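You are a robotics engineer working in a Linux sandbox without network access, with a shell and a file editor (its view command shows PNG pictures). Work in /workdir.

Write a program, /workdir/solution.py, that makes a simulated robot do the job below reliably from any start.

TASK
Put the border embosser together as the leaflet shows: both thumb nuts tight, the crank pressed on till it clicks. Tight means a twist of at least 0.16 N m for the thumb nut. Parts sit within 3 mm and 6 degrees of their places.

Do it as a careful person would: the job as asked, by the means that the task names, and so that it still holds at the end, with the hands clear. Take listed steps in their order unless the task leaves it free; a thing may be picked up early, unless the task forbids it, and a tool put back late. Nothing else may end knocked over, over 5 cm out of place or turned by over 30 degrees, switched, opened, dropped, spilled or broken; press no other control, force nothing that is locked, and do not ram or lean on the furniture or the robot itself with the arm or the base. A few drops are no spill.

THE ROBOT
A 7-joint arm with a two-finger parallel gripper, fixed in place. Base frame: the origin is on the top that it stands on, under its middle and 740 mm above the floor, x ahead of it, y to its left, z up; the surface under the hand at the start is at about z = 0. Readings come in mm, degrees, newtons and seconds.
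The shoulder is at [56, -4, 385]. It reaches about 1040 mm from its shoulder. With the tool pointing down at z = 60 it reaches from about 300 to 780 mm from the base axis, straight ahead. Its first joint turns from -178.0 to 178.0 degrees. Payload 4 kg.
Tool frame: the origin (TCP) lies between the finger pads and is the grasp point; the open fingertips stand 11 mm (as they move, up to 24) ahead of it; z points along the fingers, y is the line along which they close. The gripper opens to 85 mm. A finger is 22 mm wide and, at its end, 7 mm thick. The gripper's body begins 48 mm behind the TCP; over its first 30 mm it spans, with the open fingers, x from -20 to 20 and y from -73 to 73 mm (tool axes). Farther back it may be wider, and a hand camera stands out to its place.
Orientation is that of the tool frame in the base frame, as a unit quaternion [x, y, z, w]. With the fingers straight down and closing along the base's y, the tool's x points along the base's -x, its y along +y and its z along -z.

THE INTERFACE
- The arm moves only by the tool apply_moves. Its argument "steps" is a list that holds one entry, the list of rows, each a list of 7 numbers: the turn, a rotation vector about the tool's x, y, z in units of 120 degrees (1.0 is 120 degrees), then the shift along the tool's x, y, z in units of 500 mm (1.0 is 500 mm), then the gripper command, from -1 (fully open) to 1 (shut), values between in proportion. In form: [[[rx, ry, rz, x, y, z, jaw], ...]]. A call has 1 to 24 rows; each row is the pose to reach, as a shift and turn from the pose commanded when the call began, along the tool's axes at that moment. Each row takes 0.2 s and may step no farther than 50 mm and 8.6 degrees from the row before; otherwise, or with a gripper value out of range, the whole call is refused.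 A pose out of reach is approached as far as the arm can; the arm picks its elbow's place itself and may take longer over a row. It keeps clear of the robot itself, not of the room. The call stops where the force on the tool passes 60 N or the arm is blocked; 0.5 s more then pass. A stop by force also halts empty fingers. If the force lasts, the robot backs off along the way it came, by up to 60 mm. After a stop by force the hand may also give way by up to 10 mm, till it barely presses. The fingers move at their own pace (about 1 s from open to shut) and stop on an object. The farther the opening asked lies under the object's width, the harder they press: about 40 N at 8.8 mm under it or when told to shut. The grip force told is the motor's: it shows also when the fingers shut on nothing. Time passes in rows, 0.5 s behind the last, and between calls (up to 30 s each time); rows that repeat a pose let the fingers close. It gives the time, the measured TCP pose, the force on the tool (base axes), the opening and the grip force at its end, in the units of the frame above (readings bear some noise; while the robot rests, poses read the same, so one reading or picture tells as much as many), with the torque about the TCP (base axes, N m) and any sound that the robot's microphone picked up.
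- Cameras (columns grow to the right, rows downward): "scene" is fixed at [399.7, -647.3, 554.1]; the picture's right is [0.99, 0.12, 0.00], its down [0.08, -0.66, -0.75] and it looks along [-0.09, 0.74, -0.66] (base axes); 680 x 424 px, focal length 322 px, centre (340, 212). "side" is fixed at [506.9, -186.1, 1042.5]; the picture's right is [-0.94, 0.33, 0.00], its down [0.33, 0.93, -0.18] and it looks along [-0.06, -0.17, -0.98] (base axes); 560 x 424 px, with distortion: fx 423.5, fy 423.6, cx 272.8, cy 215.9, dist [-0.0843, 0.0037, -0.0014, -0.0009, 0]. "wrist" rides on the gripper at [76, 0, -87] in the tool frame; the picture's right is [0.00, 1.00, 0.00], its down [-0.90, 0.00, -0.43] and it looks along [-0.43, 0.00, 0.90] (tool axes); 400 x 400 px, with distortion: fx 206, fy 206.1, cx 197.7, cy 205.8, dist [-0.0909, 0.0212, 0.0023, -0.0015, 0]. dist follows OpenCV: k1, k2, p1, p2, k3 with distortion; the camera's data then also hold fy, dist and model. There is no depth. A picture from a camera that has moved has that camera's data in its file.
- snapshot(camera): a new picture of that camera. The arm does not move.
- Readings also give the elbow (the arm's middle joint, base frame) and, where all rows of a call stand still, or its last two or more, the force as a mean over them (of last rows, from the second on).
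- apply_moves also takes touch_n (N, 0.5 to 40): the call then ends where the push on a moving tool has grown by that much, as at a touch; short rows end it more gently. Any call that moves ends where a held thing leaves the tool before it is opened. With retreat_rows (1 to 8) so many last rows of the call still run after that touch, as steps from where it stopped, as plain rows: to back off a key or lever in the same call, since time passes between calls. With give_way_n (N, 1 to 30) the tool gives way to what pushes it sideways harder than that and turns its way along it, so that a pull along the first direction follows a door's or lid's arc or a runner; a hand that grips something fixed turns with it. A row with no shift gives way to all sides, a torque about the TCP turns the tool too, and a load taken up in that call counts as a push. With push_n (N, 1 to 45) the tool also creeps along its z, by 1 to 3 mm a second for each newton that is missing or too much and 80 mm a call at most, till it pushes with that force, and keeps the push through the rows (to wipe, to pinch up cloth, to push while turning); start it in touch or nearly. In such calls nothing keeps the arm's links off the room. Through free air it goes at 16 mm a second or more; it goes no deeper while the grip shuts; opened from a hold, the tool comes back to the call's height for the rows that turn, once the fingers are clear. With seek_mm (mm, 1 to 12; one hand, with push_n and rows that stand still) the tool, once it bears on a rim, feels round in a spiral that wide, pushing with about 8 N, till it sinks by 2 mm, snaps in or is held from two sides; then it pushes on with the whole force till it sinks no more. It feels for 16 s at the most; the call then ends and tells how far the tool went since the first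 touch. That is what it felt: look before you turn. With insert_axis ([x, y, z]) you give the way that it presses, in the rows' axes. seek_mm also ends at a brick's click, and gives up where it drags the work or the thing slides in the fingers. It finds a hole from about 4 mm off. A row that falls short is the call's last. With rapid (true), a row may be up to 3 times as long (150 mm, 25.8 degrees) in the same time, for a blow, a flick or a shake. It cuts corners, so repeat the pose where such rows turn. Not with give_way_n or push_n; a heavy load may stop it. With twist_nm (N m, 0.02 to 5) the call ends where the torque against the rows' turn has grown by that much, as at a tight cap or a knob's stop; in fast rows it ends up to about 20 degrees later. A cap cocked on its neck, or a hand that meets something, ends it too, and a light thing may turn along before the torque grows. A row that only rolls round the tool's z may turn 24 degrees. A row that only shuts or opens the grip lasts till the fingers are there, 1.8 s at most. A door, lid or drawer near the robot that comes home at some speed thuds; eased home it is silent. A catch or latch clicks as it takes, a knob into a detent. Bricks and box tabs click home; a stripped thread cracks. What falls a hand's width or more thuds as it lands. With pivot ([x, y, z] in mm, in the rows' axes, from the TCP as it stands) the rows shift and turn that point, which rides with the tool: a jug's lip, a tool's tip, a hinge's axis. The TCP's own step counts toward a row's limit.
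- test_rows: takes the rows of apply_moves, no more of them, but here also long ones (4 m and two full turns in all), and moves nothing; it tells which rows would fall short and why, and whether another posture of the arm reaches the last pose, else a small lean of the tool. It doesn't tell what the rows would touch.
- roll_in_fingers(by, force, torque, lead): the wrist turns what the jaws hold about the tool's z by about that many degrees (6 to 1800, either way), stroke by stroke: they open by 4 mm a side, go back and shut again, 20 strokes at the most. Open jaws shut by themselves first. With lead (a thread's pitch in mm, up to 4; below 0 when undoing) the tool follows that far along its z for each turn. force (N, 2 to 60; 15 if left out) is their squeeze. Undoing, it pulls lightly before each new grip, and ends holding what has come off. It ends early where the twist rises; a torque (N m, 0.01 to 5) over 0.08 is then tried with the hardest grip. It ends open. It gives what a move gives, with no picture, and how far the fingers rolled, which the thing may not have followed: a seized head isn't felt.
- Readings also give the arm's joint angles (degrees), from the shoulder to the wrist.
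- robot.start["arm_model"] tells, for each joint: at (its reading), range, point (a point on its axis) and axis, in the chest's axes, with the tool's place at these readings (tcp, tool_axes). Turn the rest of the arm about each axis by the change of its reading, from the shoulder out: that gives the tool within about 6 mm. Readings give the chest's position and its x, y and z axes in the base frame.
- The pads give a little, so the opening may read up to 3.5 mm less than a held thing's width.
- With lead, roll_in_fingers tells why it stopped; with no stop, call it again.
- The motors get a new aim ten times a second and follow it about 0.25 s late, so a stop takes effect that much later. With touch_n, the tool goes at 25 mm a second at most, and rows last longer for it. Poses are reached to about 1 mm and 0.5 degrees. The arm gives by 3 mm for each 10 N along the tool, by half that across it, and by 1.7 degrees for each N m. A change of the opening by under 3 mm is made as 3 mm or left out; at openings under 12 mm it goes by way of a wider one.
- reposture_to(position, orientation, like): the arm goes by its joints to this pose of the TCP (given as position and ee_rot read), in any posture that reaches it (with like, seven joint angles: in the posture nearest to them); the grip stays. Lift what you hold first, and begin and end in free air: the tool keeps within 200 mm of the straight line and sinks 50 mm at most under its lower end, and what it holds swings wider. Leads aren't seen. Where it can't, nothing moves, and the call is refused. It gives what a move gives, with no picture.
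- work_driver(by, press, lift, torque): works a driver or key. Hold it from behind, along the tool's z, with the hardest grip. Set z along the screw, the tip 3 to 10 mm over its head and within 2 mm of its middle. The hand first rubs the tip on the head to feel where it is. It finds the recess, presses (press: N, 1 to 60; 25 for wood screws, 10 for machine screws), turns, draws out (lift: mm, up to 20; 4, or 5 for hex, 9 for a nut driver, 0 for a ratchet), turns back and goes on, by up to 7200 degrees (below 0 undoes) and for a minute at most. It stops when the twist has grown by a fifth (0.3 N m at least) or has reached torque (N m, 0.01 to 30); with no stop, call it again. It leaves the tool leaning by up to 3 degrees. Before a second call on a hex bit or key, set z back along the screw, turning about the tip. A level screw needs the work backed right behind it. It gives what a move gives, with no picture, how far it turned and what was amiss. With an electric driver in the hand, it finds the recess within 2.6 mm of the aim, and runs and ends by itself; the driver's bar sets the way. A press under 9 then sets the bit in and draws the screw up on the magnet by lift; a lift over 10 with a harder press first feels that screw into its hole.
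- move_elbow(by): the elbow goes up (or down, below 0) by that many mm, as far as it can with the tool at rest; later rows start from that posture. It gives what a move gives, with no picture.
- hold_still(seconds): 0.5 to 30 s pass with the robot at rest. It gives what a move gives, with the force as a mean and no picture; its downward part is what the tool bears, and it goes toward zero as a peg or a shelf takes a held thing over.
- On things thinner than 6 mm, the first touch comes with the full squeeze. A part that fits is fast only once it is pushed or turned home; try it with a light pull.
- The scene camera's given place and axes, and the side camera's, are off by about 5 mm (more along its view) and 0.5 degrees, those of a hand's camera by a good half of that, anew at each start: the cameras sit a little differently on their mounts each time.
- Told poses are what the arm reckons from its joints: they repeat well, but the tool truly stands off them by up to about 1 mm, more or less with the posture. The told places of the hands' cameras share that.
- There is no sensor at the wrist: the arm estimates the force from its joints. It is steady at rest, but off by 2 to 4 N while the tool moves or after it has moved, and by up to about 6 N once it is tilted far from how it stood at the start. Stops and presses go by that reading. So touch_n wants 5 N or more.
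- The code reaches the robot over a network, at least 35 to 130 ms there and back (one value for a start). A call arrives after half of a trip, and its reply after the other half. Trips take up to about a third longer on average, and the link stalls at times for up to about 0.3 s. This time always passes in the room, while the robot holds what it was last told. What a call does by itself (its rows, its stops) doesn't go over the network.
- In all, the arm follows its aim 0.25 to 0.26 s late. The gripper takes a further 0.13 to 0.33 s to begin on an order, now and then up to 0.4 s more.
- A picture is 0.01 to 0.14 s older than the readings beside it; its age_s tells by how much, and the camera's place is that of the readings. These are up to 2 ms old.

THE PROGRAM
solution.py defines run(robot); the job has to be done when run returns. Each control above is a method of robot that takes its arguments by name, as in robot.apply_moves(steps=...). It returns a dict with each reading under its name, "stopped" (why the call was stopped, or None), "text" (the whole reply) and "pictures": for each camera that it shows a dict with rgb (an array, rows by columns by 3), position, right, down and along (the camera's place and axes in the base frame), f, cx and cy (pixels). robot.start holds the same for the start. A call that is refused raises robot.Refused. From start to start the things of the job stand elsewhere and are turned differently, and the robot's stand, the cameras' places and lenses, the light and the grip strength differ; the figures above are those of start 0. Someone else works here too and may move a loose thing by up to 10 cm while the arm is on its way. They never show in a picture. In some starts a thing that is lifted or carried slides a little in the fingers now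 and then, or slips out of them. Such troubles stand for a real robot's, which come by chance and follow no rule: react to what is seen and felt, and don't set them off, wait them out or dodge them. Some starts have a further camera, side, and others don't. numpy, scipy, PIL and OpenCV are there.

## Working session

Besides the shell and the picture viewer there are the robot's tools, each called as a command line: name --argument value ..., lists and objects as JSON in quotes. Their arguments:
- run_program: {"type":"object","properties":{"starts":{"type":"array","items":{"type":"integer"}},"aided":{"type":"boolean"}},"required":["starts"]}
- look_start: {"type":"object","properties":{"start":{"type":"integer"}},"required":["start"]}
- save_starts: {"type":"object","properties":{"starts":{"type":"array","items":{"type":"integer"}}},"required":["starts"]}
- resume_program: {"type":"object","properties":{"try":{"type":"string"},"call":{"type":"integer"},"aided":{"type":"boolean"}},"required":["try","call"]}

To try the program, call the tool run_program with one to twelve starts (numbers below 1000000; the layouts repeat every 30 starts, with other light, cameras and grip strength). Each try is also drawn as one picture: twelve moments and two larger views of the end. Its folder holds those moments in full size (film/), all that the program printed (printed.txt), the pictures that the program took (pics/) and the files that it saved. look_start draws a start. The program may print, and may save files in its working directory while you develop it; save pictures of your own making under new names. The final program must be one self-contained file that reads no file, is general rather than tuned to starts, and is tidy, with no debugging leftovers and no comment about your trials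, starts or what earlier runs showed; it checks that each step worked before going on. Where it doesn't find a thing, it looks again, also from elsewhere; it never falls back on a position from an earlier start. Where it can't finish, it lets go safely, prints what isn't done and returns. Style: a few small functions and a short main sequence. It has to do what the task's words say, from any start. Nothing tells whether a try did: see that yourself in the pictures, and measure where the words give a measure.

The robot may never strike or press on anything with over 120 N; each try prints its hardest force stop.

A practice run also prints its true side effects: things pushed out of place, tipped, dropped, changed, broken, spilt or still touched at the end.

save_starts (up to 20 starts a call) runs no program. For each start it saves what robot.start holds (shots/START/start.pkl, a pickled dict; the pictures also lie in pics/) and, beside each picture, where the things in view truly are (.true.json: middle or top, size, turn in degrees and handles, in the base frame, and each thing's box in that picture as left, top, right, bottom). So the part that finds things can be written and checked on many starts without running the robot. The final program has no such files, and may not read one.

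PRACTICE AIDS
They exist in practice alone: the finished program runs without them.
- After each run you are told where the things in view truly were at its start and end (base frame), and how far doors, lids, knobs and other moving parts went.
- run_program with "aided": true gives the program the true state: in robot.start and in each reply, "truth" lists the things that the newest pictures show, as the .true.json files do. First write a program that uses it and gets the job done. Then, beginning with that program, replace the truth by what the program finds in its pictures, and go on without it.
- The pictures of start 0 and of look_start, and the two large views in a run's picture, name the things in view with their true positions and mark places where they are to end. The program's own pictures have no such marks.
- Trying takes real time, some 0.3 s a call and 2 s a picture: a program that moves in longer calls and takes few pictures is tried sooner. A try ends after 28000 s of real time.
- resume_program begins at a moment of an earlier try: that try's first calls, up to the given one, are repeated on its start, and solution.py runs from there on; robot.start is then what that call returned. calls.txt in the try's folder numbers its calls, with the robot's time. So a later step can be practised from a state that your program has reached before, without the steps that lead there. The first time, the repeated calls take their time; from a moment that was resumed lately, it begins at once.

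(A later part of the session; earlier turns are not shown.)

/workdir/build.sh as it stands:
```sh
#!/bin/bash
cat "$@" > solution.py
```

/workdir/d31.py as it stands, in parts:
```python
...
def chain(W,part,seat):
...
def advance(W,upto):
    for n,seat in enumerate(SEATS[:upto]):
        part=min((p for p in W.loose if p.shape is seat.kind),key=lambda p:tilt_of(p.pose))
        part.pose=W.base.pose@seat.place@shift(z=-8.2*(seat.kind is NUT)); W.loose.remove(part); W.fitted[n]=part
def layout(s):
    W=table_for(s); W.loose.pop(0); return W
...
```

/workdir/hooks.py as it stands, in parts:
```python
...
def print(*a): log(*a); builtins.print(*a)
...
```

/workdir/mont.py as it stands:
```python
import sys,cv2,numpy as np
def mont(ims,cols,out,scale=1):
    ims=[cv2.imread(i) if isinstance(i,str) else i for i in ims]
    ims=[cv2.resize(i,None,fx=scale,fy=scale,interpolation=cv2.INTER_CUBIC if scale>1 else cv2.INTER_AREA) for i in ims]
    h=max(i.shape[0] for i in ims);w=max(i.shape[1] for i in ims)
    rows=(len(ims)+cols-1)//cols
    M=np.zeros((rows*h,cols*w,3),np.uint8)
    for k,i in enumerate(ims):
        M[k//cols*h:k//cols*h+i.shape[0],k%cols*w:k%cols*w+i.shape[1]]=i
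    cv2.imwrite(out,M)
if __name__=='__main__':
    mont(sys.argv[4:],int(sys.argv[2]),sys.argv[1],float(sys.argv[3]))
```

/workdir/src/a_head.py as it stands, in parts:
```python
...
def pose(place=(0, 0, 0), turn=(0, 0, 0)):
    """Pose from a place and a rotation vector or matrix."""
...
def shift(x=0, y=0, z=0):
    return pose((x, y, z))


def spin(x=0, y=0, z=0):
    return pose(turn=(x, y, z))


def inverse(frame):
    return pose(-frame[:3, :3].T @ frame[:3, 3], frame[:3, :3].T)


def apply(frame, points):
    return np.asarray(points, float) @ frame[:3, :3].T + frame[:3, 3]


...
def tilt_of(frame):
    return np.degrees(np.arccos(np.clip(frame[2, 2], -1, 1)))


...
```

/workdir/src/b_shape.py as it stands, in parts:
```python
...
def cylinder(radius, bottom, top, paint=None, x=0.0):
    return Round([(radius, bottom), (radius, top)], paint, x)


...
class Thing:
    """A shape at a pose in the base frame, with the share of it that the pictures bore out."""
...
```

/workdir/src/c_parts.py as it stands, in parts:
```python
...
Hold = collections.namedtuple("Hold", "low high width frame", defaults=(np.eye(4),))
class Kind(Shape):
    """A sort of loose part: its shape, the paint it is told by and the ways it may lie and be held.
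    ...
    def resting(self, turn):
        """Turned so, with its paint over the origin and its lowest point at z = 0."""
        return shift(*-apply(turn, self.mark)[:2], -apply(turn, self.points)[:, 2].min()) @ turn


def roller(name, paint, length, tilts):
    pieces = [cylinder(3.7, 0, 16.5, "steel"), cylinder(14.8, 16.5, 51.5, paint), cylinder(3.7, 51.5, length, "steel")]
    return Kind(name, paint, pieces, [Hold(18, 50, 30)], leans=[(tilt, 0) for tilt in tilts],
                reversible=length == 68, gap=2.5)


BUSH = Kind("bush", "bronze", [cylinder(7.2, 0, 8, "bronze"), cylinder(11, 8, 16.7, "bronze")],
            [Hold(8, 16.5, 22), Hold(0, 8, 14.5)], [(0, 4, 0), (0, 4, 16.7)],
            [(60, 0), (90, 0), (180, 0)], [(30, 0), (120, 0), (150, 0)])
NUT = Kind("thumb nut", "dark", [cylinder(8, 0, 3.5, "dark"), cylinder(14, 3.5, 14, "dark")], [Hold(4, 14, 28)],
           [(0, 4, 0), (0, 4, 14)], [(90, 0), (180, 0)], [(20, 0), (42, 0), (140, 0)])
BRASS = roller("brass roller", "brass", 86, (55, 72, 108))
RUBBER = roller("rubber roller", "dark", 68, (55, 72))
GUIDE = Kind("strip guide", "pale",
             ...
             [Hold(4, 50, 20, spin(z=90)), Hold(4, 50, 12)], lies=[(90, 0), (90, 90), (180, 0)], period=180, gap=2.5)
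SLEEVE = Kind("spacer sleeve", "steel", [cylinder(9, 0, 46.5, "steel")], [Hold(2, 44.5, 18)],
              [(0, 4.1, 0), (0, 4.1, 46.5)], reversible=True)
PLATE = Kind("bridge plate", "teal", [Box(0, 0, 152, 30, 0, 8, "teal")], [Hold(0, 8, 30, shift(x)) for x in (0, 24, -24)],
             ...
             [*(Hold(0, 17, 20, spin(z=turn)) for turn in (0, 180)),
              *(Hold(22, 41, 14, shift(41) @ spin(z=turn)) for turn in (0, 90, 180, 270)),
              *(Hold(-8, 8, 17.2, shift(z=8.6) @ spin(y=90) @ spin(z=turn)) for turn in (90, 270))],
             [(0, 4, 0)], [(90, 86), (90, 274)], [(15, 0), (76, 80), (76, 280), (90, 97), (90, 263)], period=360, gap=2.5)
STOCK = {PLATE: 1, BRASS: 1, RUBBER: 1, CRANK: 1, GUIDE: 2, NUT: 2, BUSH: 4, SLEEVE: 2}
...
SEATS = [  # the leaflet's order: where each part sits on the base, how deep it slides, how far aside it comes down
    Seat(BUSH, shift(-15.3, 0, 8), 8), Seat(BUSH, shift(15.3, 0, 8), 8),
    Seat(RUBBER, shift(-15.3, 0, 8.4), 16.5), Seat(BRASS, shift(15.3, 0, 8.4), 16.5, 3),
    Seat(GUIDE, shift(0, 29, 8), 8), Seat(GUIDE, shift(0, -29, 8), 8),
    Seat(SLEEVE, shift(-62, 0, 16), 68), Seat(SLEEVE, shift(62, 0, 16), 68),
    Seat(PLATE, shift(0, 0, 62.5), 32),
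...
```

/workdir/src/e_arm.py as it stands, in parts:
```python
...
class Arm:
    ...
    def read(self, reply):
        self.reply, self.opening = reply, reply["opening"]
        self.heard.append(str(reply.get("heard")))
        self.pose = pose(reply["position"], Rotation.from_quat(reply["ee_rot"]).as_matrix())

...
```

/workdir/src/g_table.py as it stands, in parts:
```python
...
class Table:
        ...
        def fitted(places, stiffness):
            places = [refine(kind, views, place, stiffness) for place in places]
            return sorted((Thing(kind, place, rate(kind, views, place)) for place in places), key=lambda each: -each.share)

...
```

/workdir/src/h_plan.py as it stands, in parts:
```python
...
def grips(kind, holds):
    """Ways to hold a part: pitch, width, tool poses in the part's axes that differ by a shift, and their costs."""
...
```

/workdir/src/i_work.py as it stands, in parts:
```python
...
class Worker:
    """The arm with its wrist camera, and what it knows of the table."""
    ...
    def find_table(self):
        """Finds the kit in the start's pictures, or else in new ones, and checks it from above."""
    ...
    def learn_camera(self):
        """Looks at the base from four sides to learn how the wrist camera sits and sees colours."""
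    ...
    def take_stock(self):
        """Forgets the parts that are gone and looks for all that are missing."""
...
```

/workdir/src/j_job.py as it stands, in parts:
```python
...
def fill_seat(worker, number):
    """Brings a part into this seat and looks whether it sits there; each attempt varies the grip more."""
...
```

View /workdir/v/a.png

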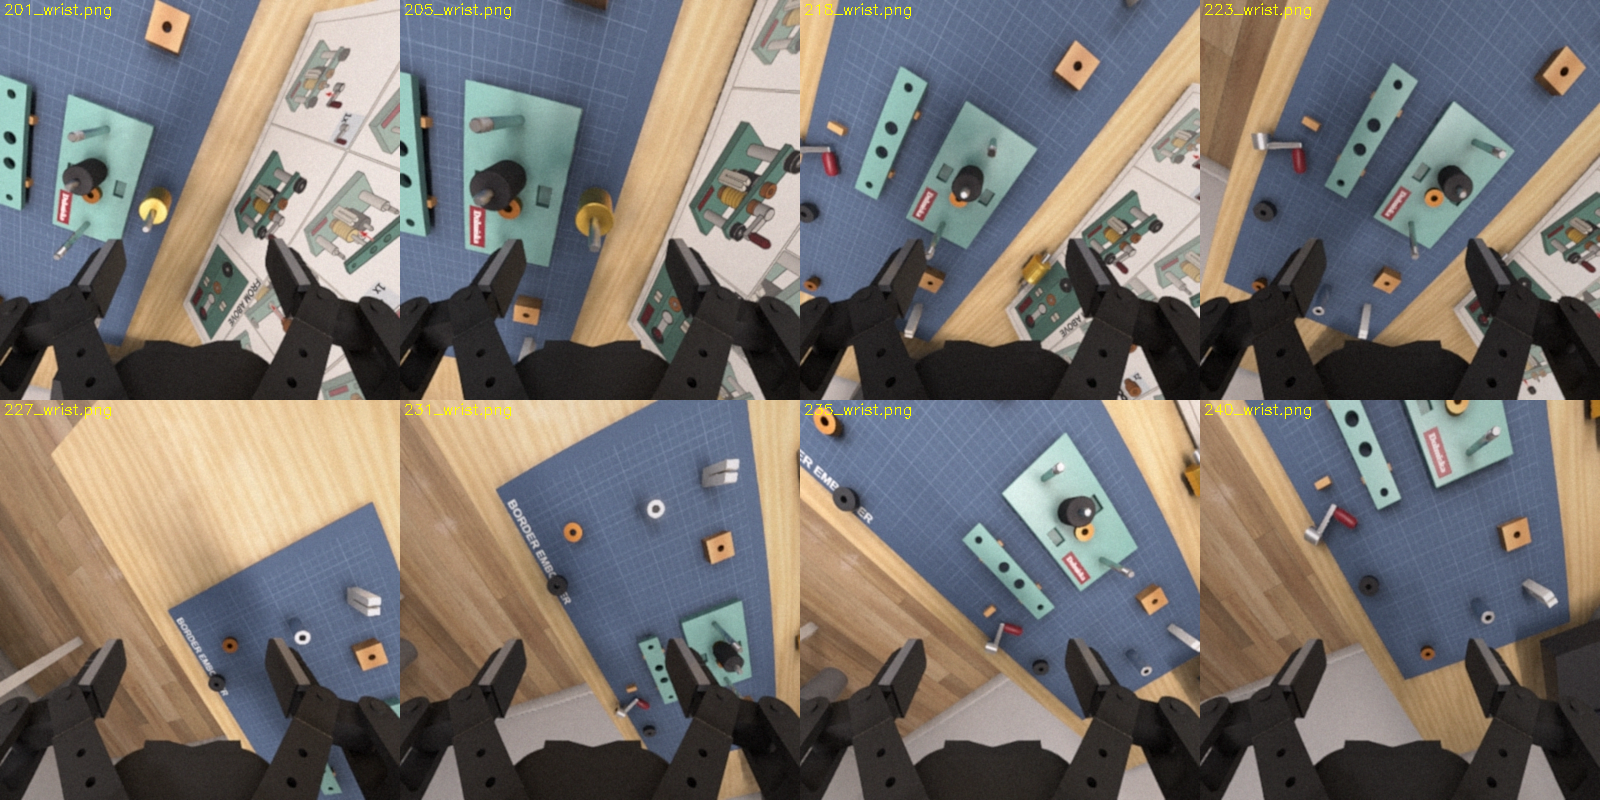

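```bash
cd /workdir && python3 - <<'E'
s=open('src/c_parts.py').read()
old='''    return Kind(name, paint, pieces, [Hold(18, 50, 30)], leans=[(tilt, 0) for tilt in tilts],
                reversible=length == 68, gap=2.5)
'''
new='''    by_the_ends = [Hold(5, 14.5, 35, shift(z=34) @ spin(y=90) @ spin(z=turn)) for turn in (90, 270)]
    return Kind(name, paint, pieces, [Hold(18, 50, 30), *by_the_ends], leans=[(tilt, 0) for tilt in tilts],
                reversible=length == 68, gap=2.5)
'''
assert old in s
open('src/c_parts.py','w').write(s.replace(old,new))
E
cat > d43.py <<'E'
# parts lying against the leaflet's foot
from dev import *
from d13 import table_for
from d31 import chain, layout, advance
rng=np.random.default_rng(0)
num=int(sys.argv[1]); seat=SEATS[num]; K=seat.kind
for s in range(int(sys.argv[2]),int(sys.argv[3])):
    W=layout(s); advance(W,num); part=min((p for p in W.loose if p.shape is K),key=lambda p:tilt_of(p.pose)); t0=time.time()
    foot=W.leaflet.pose@spin(x=-63.2)
    x=rng.uniform(-190,190); yaw=rng.choice([0,180])+rng.normal(0,3)
    R=K.resting(spin(z=yaw)@spin(y=90 if K is not BUSH else 90)); R=shift(*-apply(R,K.middle)[:2])@R
    # push till it touches the leaflet
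    for y in np.arange(-40,10,.5):
        P=foot@shift(x,y)@R
        if apply(inverse(W.leaflet.pose),apply(P,K.points))[:,2].min()<0.3: break
    part.pose=P
    print(s,round(x),y,apply(inverse(W.board.pose),part.middle).round(),chain(W,part,seat),'%.0fs'%(time.time()-t0),flush=True)
E
nproc; export OMP_NUM_THREADS=1; (python3 d43.py 3 0 10 > /tmp/a1 2>&1 & python3 d43.py 2 10 20 > /tmp/a2 2>&1 & python3 d43.py 6 0 10 > /tmp/a3 2>&1 & python3 d43.py 11 0 10 > /tmp/a4 2>&1 &  python3 d43.py 0 0 10 > /tmp/a5 2>&1 & python3 d43.py 4 0 10 > /tmp/a6 2>&1 & wait); tail -n 12 /tmp/a[1-6]
```

```text
2
==> /tmp/a1 <==
0 52 -10.0 [ 52. 160.   7.]  L0/0 w35; U41/49 w30; D0/0 w30; 70s
1 -184 -10.0 [-158.  217.    7.]  L30/0 w35; U41/49 w30; D0/0 w30; 64s
2 157 -10.5 [209. 168.   7.]  L30/0 w35; U41/49 w30; D0/0 w30; 55s
3 17 -10.0 [-38. 132.   7.]  L0/0 w35; U41/49 w30; D0/0 w30; 53s
4 120 -10.0 [120. 160.   7.]  L15/0 w35; U41/49 w30; D0/0 w30; 32s
5 -177 -11.0 [-177.  159.    7.]  L0/0 w35; U41/49 w30; D0/0 w30; 19s
6 -123 -9.5 [-123.  160.    7.]  L0/0 w35; U41/49 w30; D0/0 w30; 21s
7 -76 -10.5 [-101.  149.    7.]  L0/0 w35; U41/49 w30; D0/0 w30; 19s
8 -179 -10.0 [-177.  157.    7.]  L0/0 w35; U41/49 w30; D0/0 w30; 21s
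9 56 -9.5 [ 56. 160.   7.]  L0/0 w35; U41/49 w30; D0/0 w30; 19s

==> /tmp/a2 <==
10 52 -10.0 [ 52. 160.   7.]  L0/0 w35; U41/49 w30; D0/0 w30; 96s
11 -184 -9.5 [-158.  147.    7.]  L0/0 w35; U41/49 w30; D0/0 w30; 98s
12 157 -10.0 [157. 160.   7.]  L15/0 w35; U41/49 w30; D0/0 w30; 73s
13 17 -10.5 [ 67. 135.   7.]  L0/0 w35; U48/42 w30; D0/0 w30; 33s
14 120 -11.0 [120. 159.   7.]  L0/0 w35; U41/49 w30; D0/0 w30; 33s
15 -177 -10.5 [-173.  189.    7.]  L0/0 w35; U41/49 w30; D0/0 w30; 28s
16 -123 -9.5 [-123.  160.    7.]  L0/0 w35; U34/56 w30; D0/0 w30; 31s
17 -76 -10.0 [-76. 160.   7.]  L0/0 w35; U34/56 w30; D0/0 w30; 31s
18 -179 -10.0 [-179.  160.    7.]  L0/0 w35; U41/49 w30; D0/0 w30; 32s
19 56 -10.0 [ 56. 160.   7.]  L0/0 w35; U34/56 w30; D0/0 w30; 38s

==> /tmp/a3 <==
0 52 -6.5 [ 52. 164.   1.]  NONE 35s
1 -184 -6.5 [-157.  220.    1.]  NONE 34s
2 157 -7.0 [209. 171.   1.]  NONE 30s
3 17 -7.0 [-38. 135.   1.]  NONE 29s
4 120 -8.5 [120. 162.   1.]  NONE 30s
5 -177 -7.0 [-177.  163.    1.]  NONE 29s
6 -123 -6.0 [-123.  164.    1.]  NONE 26s
7 -76 -7.0 [-102.  153.    1.]  NONE 25s
8 -179 -6.5 [-178.  160.    1.]  NONE 21s
9 56 -6.5 [ 56. 164.   1.]  NONE 16s

==> /tmp/a4 <==
0 52 -9.0 [ 52. 161.   6.]  NONE 24s
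1 -184 -9.0 [-158.  218.    6.]  NONE 22s
2 157 -9.0 [209. 169.   6.]  NONE 20s
3 17 -9.0 [-38. 133.   6.]  NONE 18s
4 120 -9.5 [120. 160.   6.]  NONE 21s
5 -177 -9.0 [-177.  161.    6.]  NONE 18s
6 -123 -9.0 [-123.  161.    6.]  NONE 18s
7 -76 -9.0 [-101.  151.    6.]  NONE 19s
8 -179 -9.0 [-177.  158.    6.]  NONE 21s
9 56 -9.0 [ 56. 161.   6.]  NONE 19s

==> /tmp/a5 <==
0 52 -7.0 [ 52. 163.   3.]  NONE 31s
1 -184 -7.0 [-157.  220.    3.]  NONE 29s
2 157 -7.0 [209. 171.   3.]  NONE 28s
3 17 -7.5 [-38. 134.   3.]  NONE 29s
4 120 -8.0 [120. 162.   3.]  NONE 31s
5 -177 -7.0 [-177.  163.    3.]  NONE 30s
6 -123 -7.0 [-123.  163.    3.]  NONE 26s
7 -76 -7.0 [-102.  153.    3.]  NONE 24s
8 -179 -7.0 [-178.  160.    3.]  NONE 23s
9 56 -7.0 [ 56. 163.   3.]  NONE 17s

==> /tmp/a6 <==
0 52 -7.0 [ 52. 163.   2.]  NONE 32s
1 -184 -7.0 [-157.  220.    2.]  NONE 30s
2 157 -7.5 [209. 170.   2.]  NONE 25s
3 17 -7.5 [-38. 134.   2.]  NONE 21s
4 120 -9.0 [120. 161.   2.]  NONE 23s
5 -177 -7.5 [-177.  162.    2.]  NONE 26s
6 -123 -6.5 [-123.  163.    2.]  NONE 27s
7 -76 -7.5 [-102.  152.    2.]  NONE 24s
8 -179 -7.0 [-178.  160.    2.]  NONE 22s
9 56 -7.5 [ 56. 162.   2.]  NONE 19s
```

```bash
cd /workdir && python3 - <<'E'
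s=open('src/c_parts.py').read()
def sub(old,new):
    global s
    assert s.count(old)==1,old
    s=s.replace(old,new)
sub('''def roller(name, paint, length, tilts):
''','''def by_the_ends(low, high, start, end):
    """Holds on the two faces of a lying part, for where no finger fits beside it."""
    return [Hold(low, high, end - start, shift(z=(start + end) / 2) @ spin(y=90) @ spin(z=turn)) for turn in (90, 270)]


def roller(name, paint, length, tilts):
''')
sub('''    by_the_ends = [Hold(5, 14.5, 35, shift(z=34) @ spin(y=90) @ spin(z=turn)) for turn in (90, 270)]
    return Kind(name, paint, pieces, [Hold(18, 50, 30), *by_the_ends], leans=[(tilt, 0) for tilt in tilts],
                reversible=length == 68, gap=2.5)
''','''    return Kind(name, paint, pieces, [Hold(18, 50, 30), *by_the_ends(5, 14.5, 16.5, 51.5)],
                leans=[(tilt, 0) for tilt in tilts], reversible=length == 68, gap=2.5)
''')
sub('''            [Hold(8, 16.5, 22), Hold(0, 8, 14.5)], [(0, 4, 0), (0, 4, 16.7)],
''','''            [Hold(8, 16.5, 22), Hold(0, 8, 14.5), *by_the_ends(-7, 7, 0, 16.7)], [(0, 4, 0), (0, 4, 16.7)],
''')
sub('''cylinder(14, 3.5, 14, "dark")], [Hold(4, 14, 28)],
           [(0, 4, 0), (0, 4, 14)], [(90, 0), (180, 0)], [(20, 0), (42, 0), (140, 0)])
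''','''cylinder(14, 3.5, 14, "dark")],
           [Hold(4, 14, 28), *by_the_ends(-8, 8, 0, 14)], [(0, 4, 0), (0, 4, 14)],
           [(90, 0), (180, 0)], [(20, 0), (42, 0), (140, 0)])
''')
sub('''[Hold(2, 44.5, 18)],
''','''[Hold(2, 44.5, 18), *by_the_ends(-8, 8, 0, 46.5)],
''')
sub('''              *(Hold(22, 41, 14, shift(41) @ spin(z=turn)) for turn in (0, 90, 180, 270)),
              *(Hold(-8, 8, 17.2, shift(z=8.6) @ spin(y=90) @ spin(z=turn)) for turn in (90, 270))],
''','''              *(Hold(22, 41, 14, shift(41) @ spin(z=turn)) for turn in (0, 90, 180, 270)),
              *by_the_ends(-8, 8, 0, 17.2)],
''')
open('src/c_parts.py','w').write(s)
E
export OMP_NUM_THREADS=1; ( (python3 d43.py 6 0 6 > /tmp/a3 2>&1 ; python3 d43.py 11 0 4 > /tmp/a4 2>&1) &  python3 d43.py 0 0 6 > /tmp/a5 2>&1 ; wait); tail -n 12 /tmp/a[3-5]
```

```text
==> /tmp/a3 <==
0 52 -6.5 [ 52. 164.   1.]  L0/0 w46.5; U41/49 w18; D0/0 w18; 42s
1 -184 -6.5 [-157.  220.    1.]  L30/0 w46.5; U41/49 w18; D0/0 w18; 39s
2 157 -7.0 [209. 171.   1.]  L30/0 w46.5 g4.5; U48/42 w18; D0/0 w18; 32s
3 17 -7.0 [-38. 135.   1.]  L0/0 w46.5 g4.5; U48/42 w18; D0/0 w18; 36s
4 120 -8.5 [120. 162.   1.]  L30/0 w46.5 g4.5; U41/49 w18; D0/0 w18; 32s
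5 -177 -7.0 [-177.  163.    1.]  L0/0 w46.5; U41/49 w18; D0/0 w18; 40s

==> /tmp/a4 <==
0 52 -9.0 [ 52. 161.   6.]  L0/0 w14; U48/42 w28; D0/0 w28; 37s
1 -184 -9.0 [-158.  218.    6.]  L30/0 w14; U41/49 w28; D0/0 w28; 36s
2 157 -9.0 [209. 169.   6.]  L30/0 w14; U41/49 w28; D0/0 w28; 31s
3 17 -9.0 [-38. 133.   6.]  L0/0 w14; U48/42 w28; D0/0 w28; 32s

==> /tmp/a5 <==
0 52 -7.0 [ 52. 163.   3.]  L0/0 w16.7; U41/49 w22; D0/0 w22; 27s
1 -184 -7.0 [-157.  220.    3.]  L30/0 w16.7; U41/49 w22; D0/0 w22; 26s
2 157 -7.0 [209. 171.   3.]  L30/0 w16.7 g4.5; U41/49 w22; D0/0 w22; 23s
3 17 -7.5 [-38. 134.   3.]  L0/0 w16.7; U48/42 w22; D0/0 w22; 24s
4 120 -8.0 [120. 162.   3.]  L15/0 w16.7 g4.5; U41/49 w22; D0/0 w22; 23s
5 -177 -7.0 [-177.  163.    3.]  L0/0 w16.7; U41/49 w22; D0/0 w22; 27s
```

```bash
cd /workdir && export OMP_NUM_THREADS=1; python3 - <<'E'
from dev import *
for K in STOCK:
    t=time.time(); g=grips(K,None); print(K.name,len(g),min(len(x[2]) for x in g),max(len(x[2]) for x in g),round(time.time()-t,1))
E
cat > resume204.py <<'E'

_get_ready=Worker.get_ready
def get_ready(w):
    w.find_table(); w.learn_camera()
    for n in range(3): w.table.fitted[n]=Thing(SEATS[n].kind,w.table.base.pose@SEATS[n].place)
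    w.take_stock()
Worker.get_ready=get_ready
SEATS_=SEATS[:]
def assemble(worker):
    fill_seat(worker,3)
E
./build.sh src/[a-w]_*.py hooks.py resume204.py; sed -n 186,200p runs/034_start204/calls.txt
```

```text
bridge plate 153 120 154 0.4
brass roller 153 120 198 0.5
rubber roller 153 120 198 0.5
hand crank 408 144 487 2.5
strip guide 102 162 547 0.8
thumb nut 153 120 421 0.9
bush 204 120 306 0.7
spacer sleeve 153 144 264 0.6
186 265.2 s apply_moves
187 265.5 s test_rows
188 268.1 s apply_moves
189 269.3 s hold_still
190 269.4 s snapshot
191 269.6 s test_rows
192 271.4 s apply_moves
193 272.6 s hold_still
194 272.7 s snapshot
195 273.9 s test_rows
196 276.9 s apply_moves
197 278.1 s hold_still
198 278.2 s snapshot
199 278.5 s test_rows
200 280.6 s apply_moves
```

resume_program --try "034_start204" --call 198 --aided true

```text
start 204: the program ran to its end; ended at 1586 s after 1006 calls; force stops 0; side effects: none; picture: runs/035_start204/film.png
truly, at the start (base frame, mm): bronze bush middle [753.0, 326.0, 16.0], turned 34.0 degrees; bronze bush middle [129.0, 231.0, 16.0], turned -128.0 degrees; bronze bush middle [688.0, 364.0, 16.0], turned -43.0 degrees; bronze bush middle [128.0, 368.0, 16.0], turned -77.0 degrees; brass pattern roller middle [432.0, 154.0, 51.0], turned -91.0 degrees; rubber roller middle [293.0, 214.0, 42.0], turned 144.0 degrees; strip guide middle [680.0, 190.0, 34.0], turned 160.0 degrees; spacer sleeve middle [675.0, 270.0, 31.0], turned -180.0 degrees; strip guide middle [170.0, 190.0, 34.0], turned -160.0 degrees; spacer sleeve middle [175.0, 270.0, 31.0], turned -180.0 degrees; bridge plate middle [425.0, 332.0, 22.0], turned -180.0 degrees; thumb nut middle [634.0, 417.0, 15.0], turned 65.0 degrees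; thumb nut middle [267.0, 402.0, 15.0], turned -166.0 degrees; hand crank middle [353.0, 411.0, 17.0], turned -59.0 degrees; border embosser board middle [425.0, 280.0, 13.0], turned -180.0 degrees; embosser base middle [425.0, 230.0, 50.0], turned -180.0 degrees
truly, at the end (base frame, mm): bronze bush middle [410.0, 230.0, 25.0], turned 20.0 degrees; bronze bush middle [440.0, 230.0, 25.0], turned -157.0 degrees; bronze bush middle [688.0, 364.0, 16.0], turned -43.0 degrees; bronze bush middle [128.0, 368.0, 16.0], turned -77.0 degrees; brass pattern roller middle [280.0, 264.0, 23.0], turned -26.0 degrees; rubber roller middle [441.0, 231.0, 51.0], turned 129.0 degrees; strip guide middle [680.0, 190.0, 34.0], turned 160.0 degrees; spacer sleeve middle [675.0, 270.0, 31.0], turned -180.0 degrees; strip guide middle [170.0, 190.0, 34.0], turned -160.0 degrees; spacer sleeve middle [175.0, 270.0, 31.0], turned -180.0 degrees; bridge plate middle [425.0, 332.0, 22.0], turned -180.0 degrees; thumb nut middle [634.0, 417.0, 15.0], turned 65.0 degrees; thumb nut middle [267.0, 402.0, 15.0], turned -166.0 degrees; hand crank middle [353.0, 411.0, 17.0], turned -59.0 degrees; embosser base middle [425.0, 230.0, 50.0], turned -180.0 degrees; border embosser board middle [425.0, 280.0, 13.0], turned -180.0 degrees
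The embosser is not finished: the base was lost from sight
```

```bash
cd /workdir && grep -v "held change\|move_elbow" runs/035_start204/log.txt | cut -c1-210 | head -90
```

```text
  #2 reposture_to {}  {} F [1.3, 0.5, -0.7]
  #6 BASE True 1 s0.36 [-0.6 -0.4] 2.2 [(array([-1.2, -0.6]), np.float64(179.8))]
  base [425.4 230.2   8. ] -0.1 mount [   2.2  -31.  -113.1] [ 0.  -0.2  0.3] gains [0.86, 0.9, 1.01]
#22 t310 cpu3 == stock 
  #63 BASE False 3 s0.15 [0. 0.] -0.0 [(array([-0.4, -0.2]), np.float64(-179.9))]
  #63 GONE PLATE [   0. -102.   14.] t0 s1.00 [err [   0.2 -203.8    0. ] t0]
  #71 review BUSH [261.7 133.2   9.5] t11 s0.27 [err [-0.7 -1.2  1.5] t0] 
  #79 review NUT [208.2 187.    5.8] t1 s0.31 [err [-0.1 -0.2 -1.2] t0] 
  #87 review GUIDE [-268.3  233.6    2. ] t90 s-0.06 [err [-12.5 274.3 -24. ] t0] REJECTED
  #95 review GUIDE [255.  -39.5  26. ] t0 s0.37 [err [0.3 0.1 0. ] t0] 
  #103 review PLATE [ -0.4 102.   14.5] t3 s0.34 [err [0.2 0.2 0.5] t0] 
  #111 review SLEEVE [-106.7 -165.4   15.2] t81 s0.23 [err [ 143.4 -205.    -7.8] t0] 
  #119 review SLEEVE [  97.6 -181.2    8.9] t90 s0.08 [err [-152.4 -221.3  -14.1] t0] REJECTED
  #127 review GUIDE [-254.8  -40.4   26. ] t0 s0.30 [err [0.5 0.3 0. ] t0] 
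  #135 review CRANK [-73.2 180.4   9.5] t83 s0.46 [err [-0.5 -0.3  0.5] t85] 
  #143 review SLEEVE [-106.1 -162.7    8.9] t90 s0.03 [err [ 143.9 -202.4  -14.1] t0] REJECTED
  #143 review BRASS [ -69.9 -157.1   14.8] t90 s0.23 [err [3.2 1.1 7.8] t90] 
  #151 review SLEEVE [-153.7 -210.4    8.9] t90 s0.02 [err [  96.3 -250.   -14.1] t0] REJECTED
  #159 review BUSH [-297.7  136.7    8.4] t5 s0.40 [err [-0.1 -0.6  0.4] t0] 
  #167 review NUT [-159.2  170.8    5.9] t3 s0.32 [err [-0.5 -0.8 -1.1] t0] 
  #175 review GUIDE [  93.9 -184.8   26. ] t0 s0.05 [err [-161.1 -144.8    0. ] t0] REJECTED
  #183 review BRASS [ -72.3 -157.5    6.8] t90 s0.34 [err [ 0.7  0.8 -0.2] t90] 
  #183 review SLEEVE [   4.9 -190.6    8.9] t90 s0.06 [err [-245.1 -230.5  -14.1] t0] REJECTED
  #191 review BRASS [ -72.8 -157.4    6.8] t90 s0.34 [err [ 0.2  0.9 -0.2] t90] 
  #191 review GUIDE [  27.6 -188.3   17. ] t90 s0.05 [err [-227.3 -148.2   -9. ] t0] REJECTED
  #199 review SLEEVE [-265.5  230.9    0.9] t90 s0.02 [err [-14.7 191.6 -22.1] t0] REJECTED
  #207 review GUIDE [-145.2 -215.7   26. ] t0 s-0.02 [err [ 109.8 -175.2    0. ] t0] REJECTED
  #215 review BRASS [ -72.5 -157.9    6.8] t90 s0.37 [err [ 0.6  0.4 -0.2] t90] 
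  #215 review GUIDE [-123.2 -162.2   26. ] t0 s-0.06 [err [ 131.9 -121.8    0. ] t0] REJECTED
  #223 review BRASS [ -71.4 -158.1   14.8] t90 s0.17 [err [1.7 0.2 7.8] t90] REJECTED
  #223 review GUIDE [-110.5 -163.1   10. ] t90 s0.10 [err [ 144.6 -122.7  -16. ] t0] REJECTED
  #231 review NUT [ -99.5 -162.4   14. ] t90 s0.08 [err [  58.6 -334.     7. ] t0] REJECTED
  #239 review GUIDE [ -34.9 -270.4   18. ] t0 s0.07 [err [ 220.  -230.1   -8. ] t0] REJECTED
  #247 review NUT [  63.6 -218.    25. ] t90 s-0.13 [err [-145.4 -405.    18. ] t0] REJECTED
  #255 review CRANK [-73.  180.3  10.1] t82 s0.34 [err [-0.3 -0.4  1.1] t85] 
  #255 review GUIDE [-77.4 211.1  18. ] t0 s-0.00 [err [178.4 251.4  -8. ] t0] REJECTED
  #263 review BUSH [ -72.4 -161.5    8.4] t0 s0.14 [err [ -57.3 -161.2   -8.6] t0] REJECTED
  #271 review NUT [  56.5 -207.5    7. ] t0 s-0.15 [err [-152.5 -394.4    0. ] t0] REJECTED
  #279 review PLATE [ -74.7 -265.3   14. ] t0 s-0.06 [err [ -74.8 -367.    -0. ] t0] REJECTED
  #287 review CRANK [-73.  180.2   9.5] t84 s0.45 [err [-0.3 -0.5  0.5] t85] 
  #287 review NUT [-73.3 203.   -1. ] t180 s0.02 [err [85.5 31.3 -8. ] t0] REJECTED
  #295 review PLATE [-116.4 -167.7   15. ] t90 s-0.10 [err [-116.4 -269.4    1. ] t0] REJECTED
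  #303 review CRANK [-72.9 180.7   9.8] t83 s0.42 [err [-0.2  0.   0.8] t85] 
  #303 review SLEEVE [-68.6 201.6  15.3] t0 s0.03 [err [182.1 161.9  -7.7] t0] REJECTED
  #311 review NUT [-169.1 -206.9    7. ] t0 s-0.14 [err [ -11.1 -378.4   -0. ] t0] REJECTED
  #319 review CRANK [-73.  180.4   9.9] t83 s0.37 [err [-0.3 -0.3  0.9] t85] 
  #319 review GUIDE [-70.8 202.9  18. ] t0 s-0.01 [err [185.  243.2  -8. ] t0] REJECTED
  #327 review CRANK [-73.  180.5   9.9] t83 s0.45 [err [-0.3 -0.2  0.9] t85] 
  #327 review SLEEVE [-58.9 210.   15.2] t0 s0.07 [err [191.9 170.3  -7.8] t0] REJECTED
  stock: BUSH [261.7 133.2   9.5] t11 s0.27; NUT [208.2 187.    5.8] t1 s0.31; GUIDE [255.  -39.5  26. ] t0 s0.37; PLATE [ -0.4 102.   14.5] t3 s0.34; GUIDE [-254.8  -40.4   26. ] t0 s0.30; BUSH [-297.7  136.7 
#327 t712 cpu158 == fill_seat 3
#327 t712 cpu158 == stock 
  #376 BASE False 3 s0.14 [0. 0.] -0.0 [(array([-0.4, -0.2]), np.float64(-179.9))]
  #384 review GUIDE [ -97.1 -321.6    2. ] t90 s0.23 [err [ 157.7 -281.3  -24. ] t0] 
  #392 review SLEEVE [ 111.3 -226.     8.9] t90 s-0.01 [err [-138.7 -266.1  -14.1] t0] REJECTED
  #400 review BRASS [ -72.7 -157.8    6.8] t90 s0.33 [err [ 0.3  0.5 -0.2] t90] 
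  #408 review GUIDE [  23.8 -247.3   18. ] t0 s-0.13 [err [-231.2 -207.2   -8. ] t0] REJECTED
  #416 review PLATE [ -0.4 102.1  15. ] t3 s0.34 [err [0.2 0.2 1. ] t0] 
  #424 review GUIDE [ -16.6 -292.3   18. ] t0 s-0.17 [err [ 238.2 -252.2   -8. ] t0] REJECTED
  #432 review NUT [208.7 187.    7.6] t5 s0.32 [err [ 0.5 -0.2  0.6] t0] 
  #440 review SLEEVE [  78.6 -231.9    8.9] t90 s-0.05 [err [-171.5 -271.9  -14.1] t0] REJECTED
  #448 review SLEEVE [  -5.2 -259.7   15.2] t0 s-0.13 [err [ 244.7 -299.6   -7.8] t0] REJECTED
  #456 review GUIDE [ -16.5 -293.1   18. ] t0 s-0.16 [err [ 238.4 -253.    -8. ] t0] REJECTED
  #464 review SLEEVE [  45.3 -244.8   15.2] t0 s-0.11 [err [-204.8 -284.7   -7.8] t0] REJECTED
  #472 review GUIDE [  54.9 -234.7   26. ] t0 s-0.11 [err [-200.1 -194.7   -0. ] t0] REJECTED
  #480 review BUSH [261.2 133.7  10.2] t12 s0.28 [err [-1.2 -0.6  2.2] t0] 
  #488 review GUIDE [-255.   -40.5   26. ] t0 s0.28 [err [0.3 0.1 0. ] t0] 
  #496 review NUT [-158.7  171.2    7.3] t2 s0.34 [err [-0.  -0.3  0.3] t0] 
  #504 review GUIDE [ 115.6 -226.2   10. ] t90 s-0.04 [err [-139.5 -186.3  -16. ] t0] REJECTED
  #512 review GUIDE [  59.  -227.8   26. ] t0 s-0.06 [err [-196.  -187.7    0. ] t0] REJECTED
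  #520 review GUIDE [-117.7 -319.7   18. ] t0 s-0.25 [err [ 137.1 -279.3   -8. ] t0] REJECTED
  #520 review SLEEVE [ -86.7 -274.    15.3] t0 s-0.15 [err [ 163.1 -313.7   -7.7] t0] REJECTED
  #528 review NUT [  35.2 -260.8    6. ] t90 s-0.25 [err [ 193.1 -432.8   -1. ] t0] REJECTED
  #536 review SLEEVE [-153.8  240.2   15.2] t0 s-0.12 [err [ 97.  200.7  -7.8] t0] REJECTED
  #544 review NUT [  71.4 -305.5    6. ] t90 s-0.05 [err [-137.8 -492.5   -1. ] t0] REJECTED
  #552 review NUT [ 154.5 -214.2   14. ] t90 s-0.17 [err [ -54.5 -401.3    7. ] t0] REJECTED
  #560 review BRASS [ -72.7 -157.8    6.8] t90 s0.32 [err [ 0.4  0.5 -0.2] t90] 
  #560 review SLEEVE [-104.3 -147.     8.9] t90 s0.04 [err [ 145.8 -186.6  -14.1] t0] REJECTED
  #568 review NUT [ 163.2 -224.5   14. ] t90 s-0.20 [err [ -45.9 -411.7    7. ] t0] REJECTED
  #576 review GUIDE [ -72.7 -176.9   26. ] t0 s-0.04 [err [ 182.4 -136.6   -0. ] t0] REJECTED
  #584 review NUT [ 139.1 -226.    14. ] t90 s-0.20 [err [ -69.9 -413.1    7. ] t0] REJECTED
  #592 review NUT [16.2  1.1 31.5] t0 s0.22 [err [ 174.5 -170.8   24.5] t0] 
  stock: GUIDE [255.  -39.5  26. ] t0 s0.37; BUSH [-297.7  136.7    8.4] t5 s0.40; CRANK [-73.  180.5   9.9] t83 s0.45; PLATE [ -0.4 102.1  15. ] t3 s0.34; NUT [208.7 187.    7.6] t5 s0.32; BUSH [261.2 133.7  1
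  #600 review BRASS [ -72.7 -157.9    6.8] t90 s0.35 [err [ 0.4  0.4 -0.2] t90] 
  plan stage [ 133.  -159.3   16.2] t90 cost 3.9 w35.0 tip [ 5.5  0.  34. ] lean 0/0 gaps 7/7
  #607 picked off [0.3 0.  0.3] op 36.0 27.2
  #614 lower True [-0.3  0.5 -2.3]
  #624 review BRASS [ 102.8 -187.     6.8] t90 s0.35 [err [-0.2 -0.1 -0.2] t90] 
  plan stage [-170.    30.     0.5] t0 cost 8.9 w30 tip [-2.   0.  29.5] lean 41/49 gaps 7/7
  #636 picked off [-0.3  0.  -0. ] op 29.6 23.5
```

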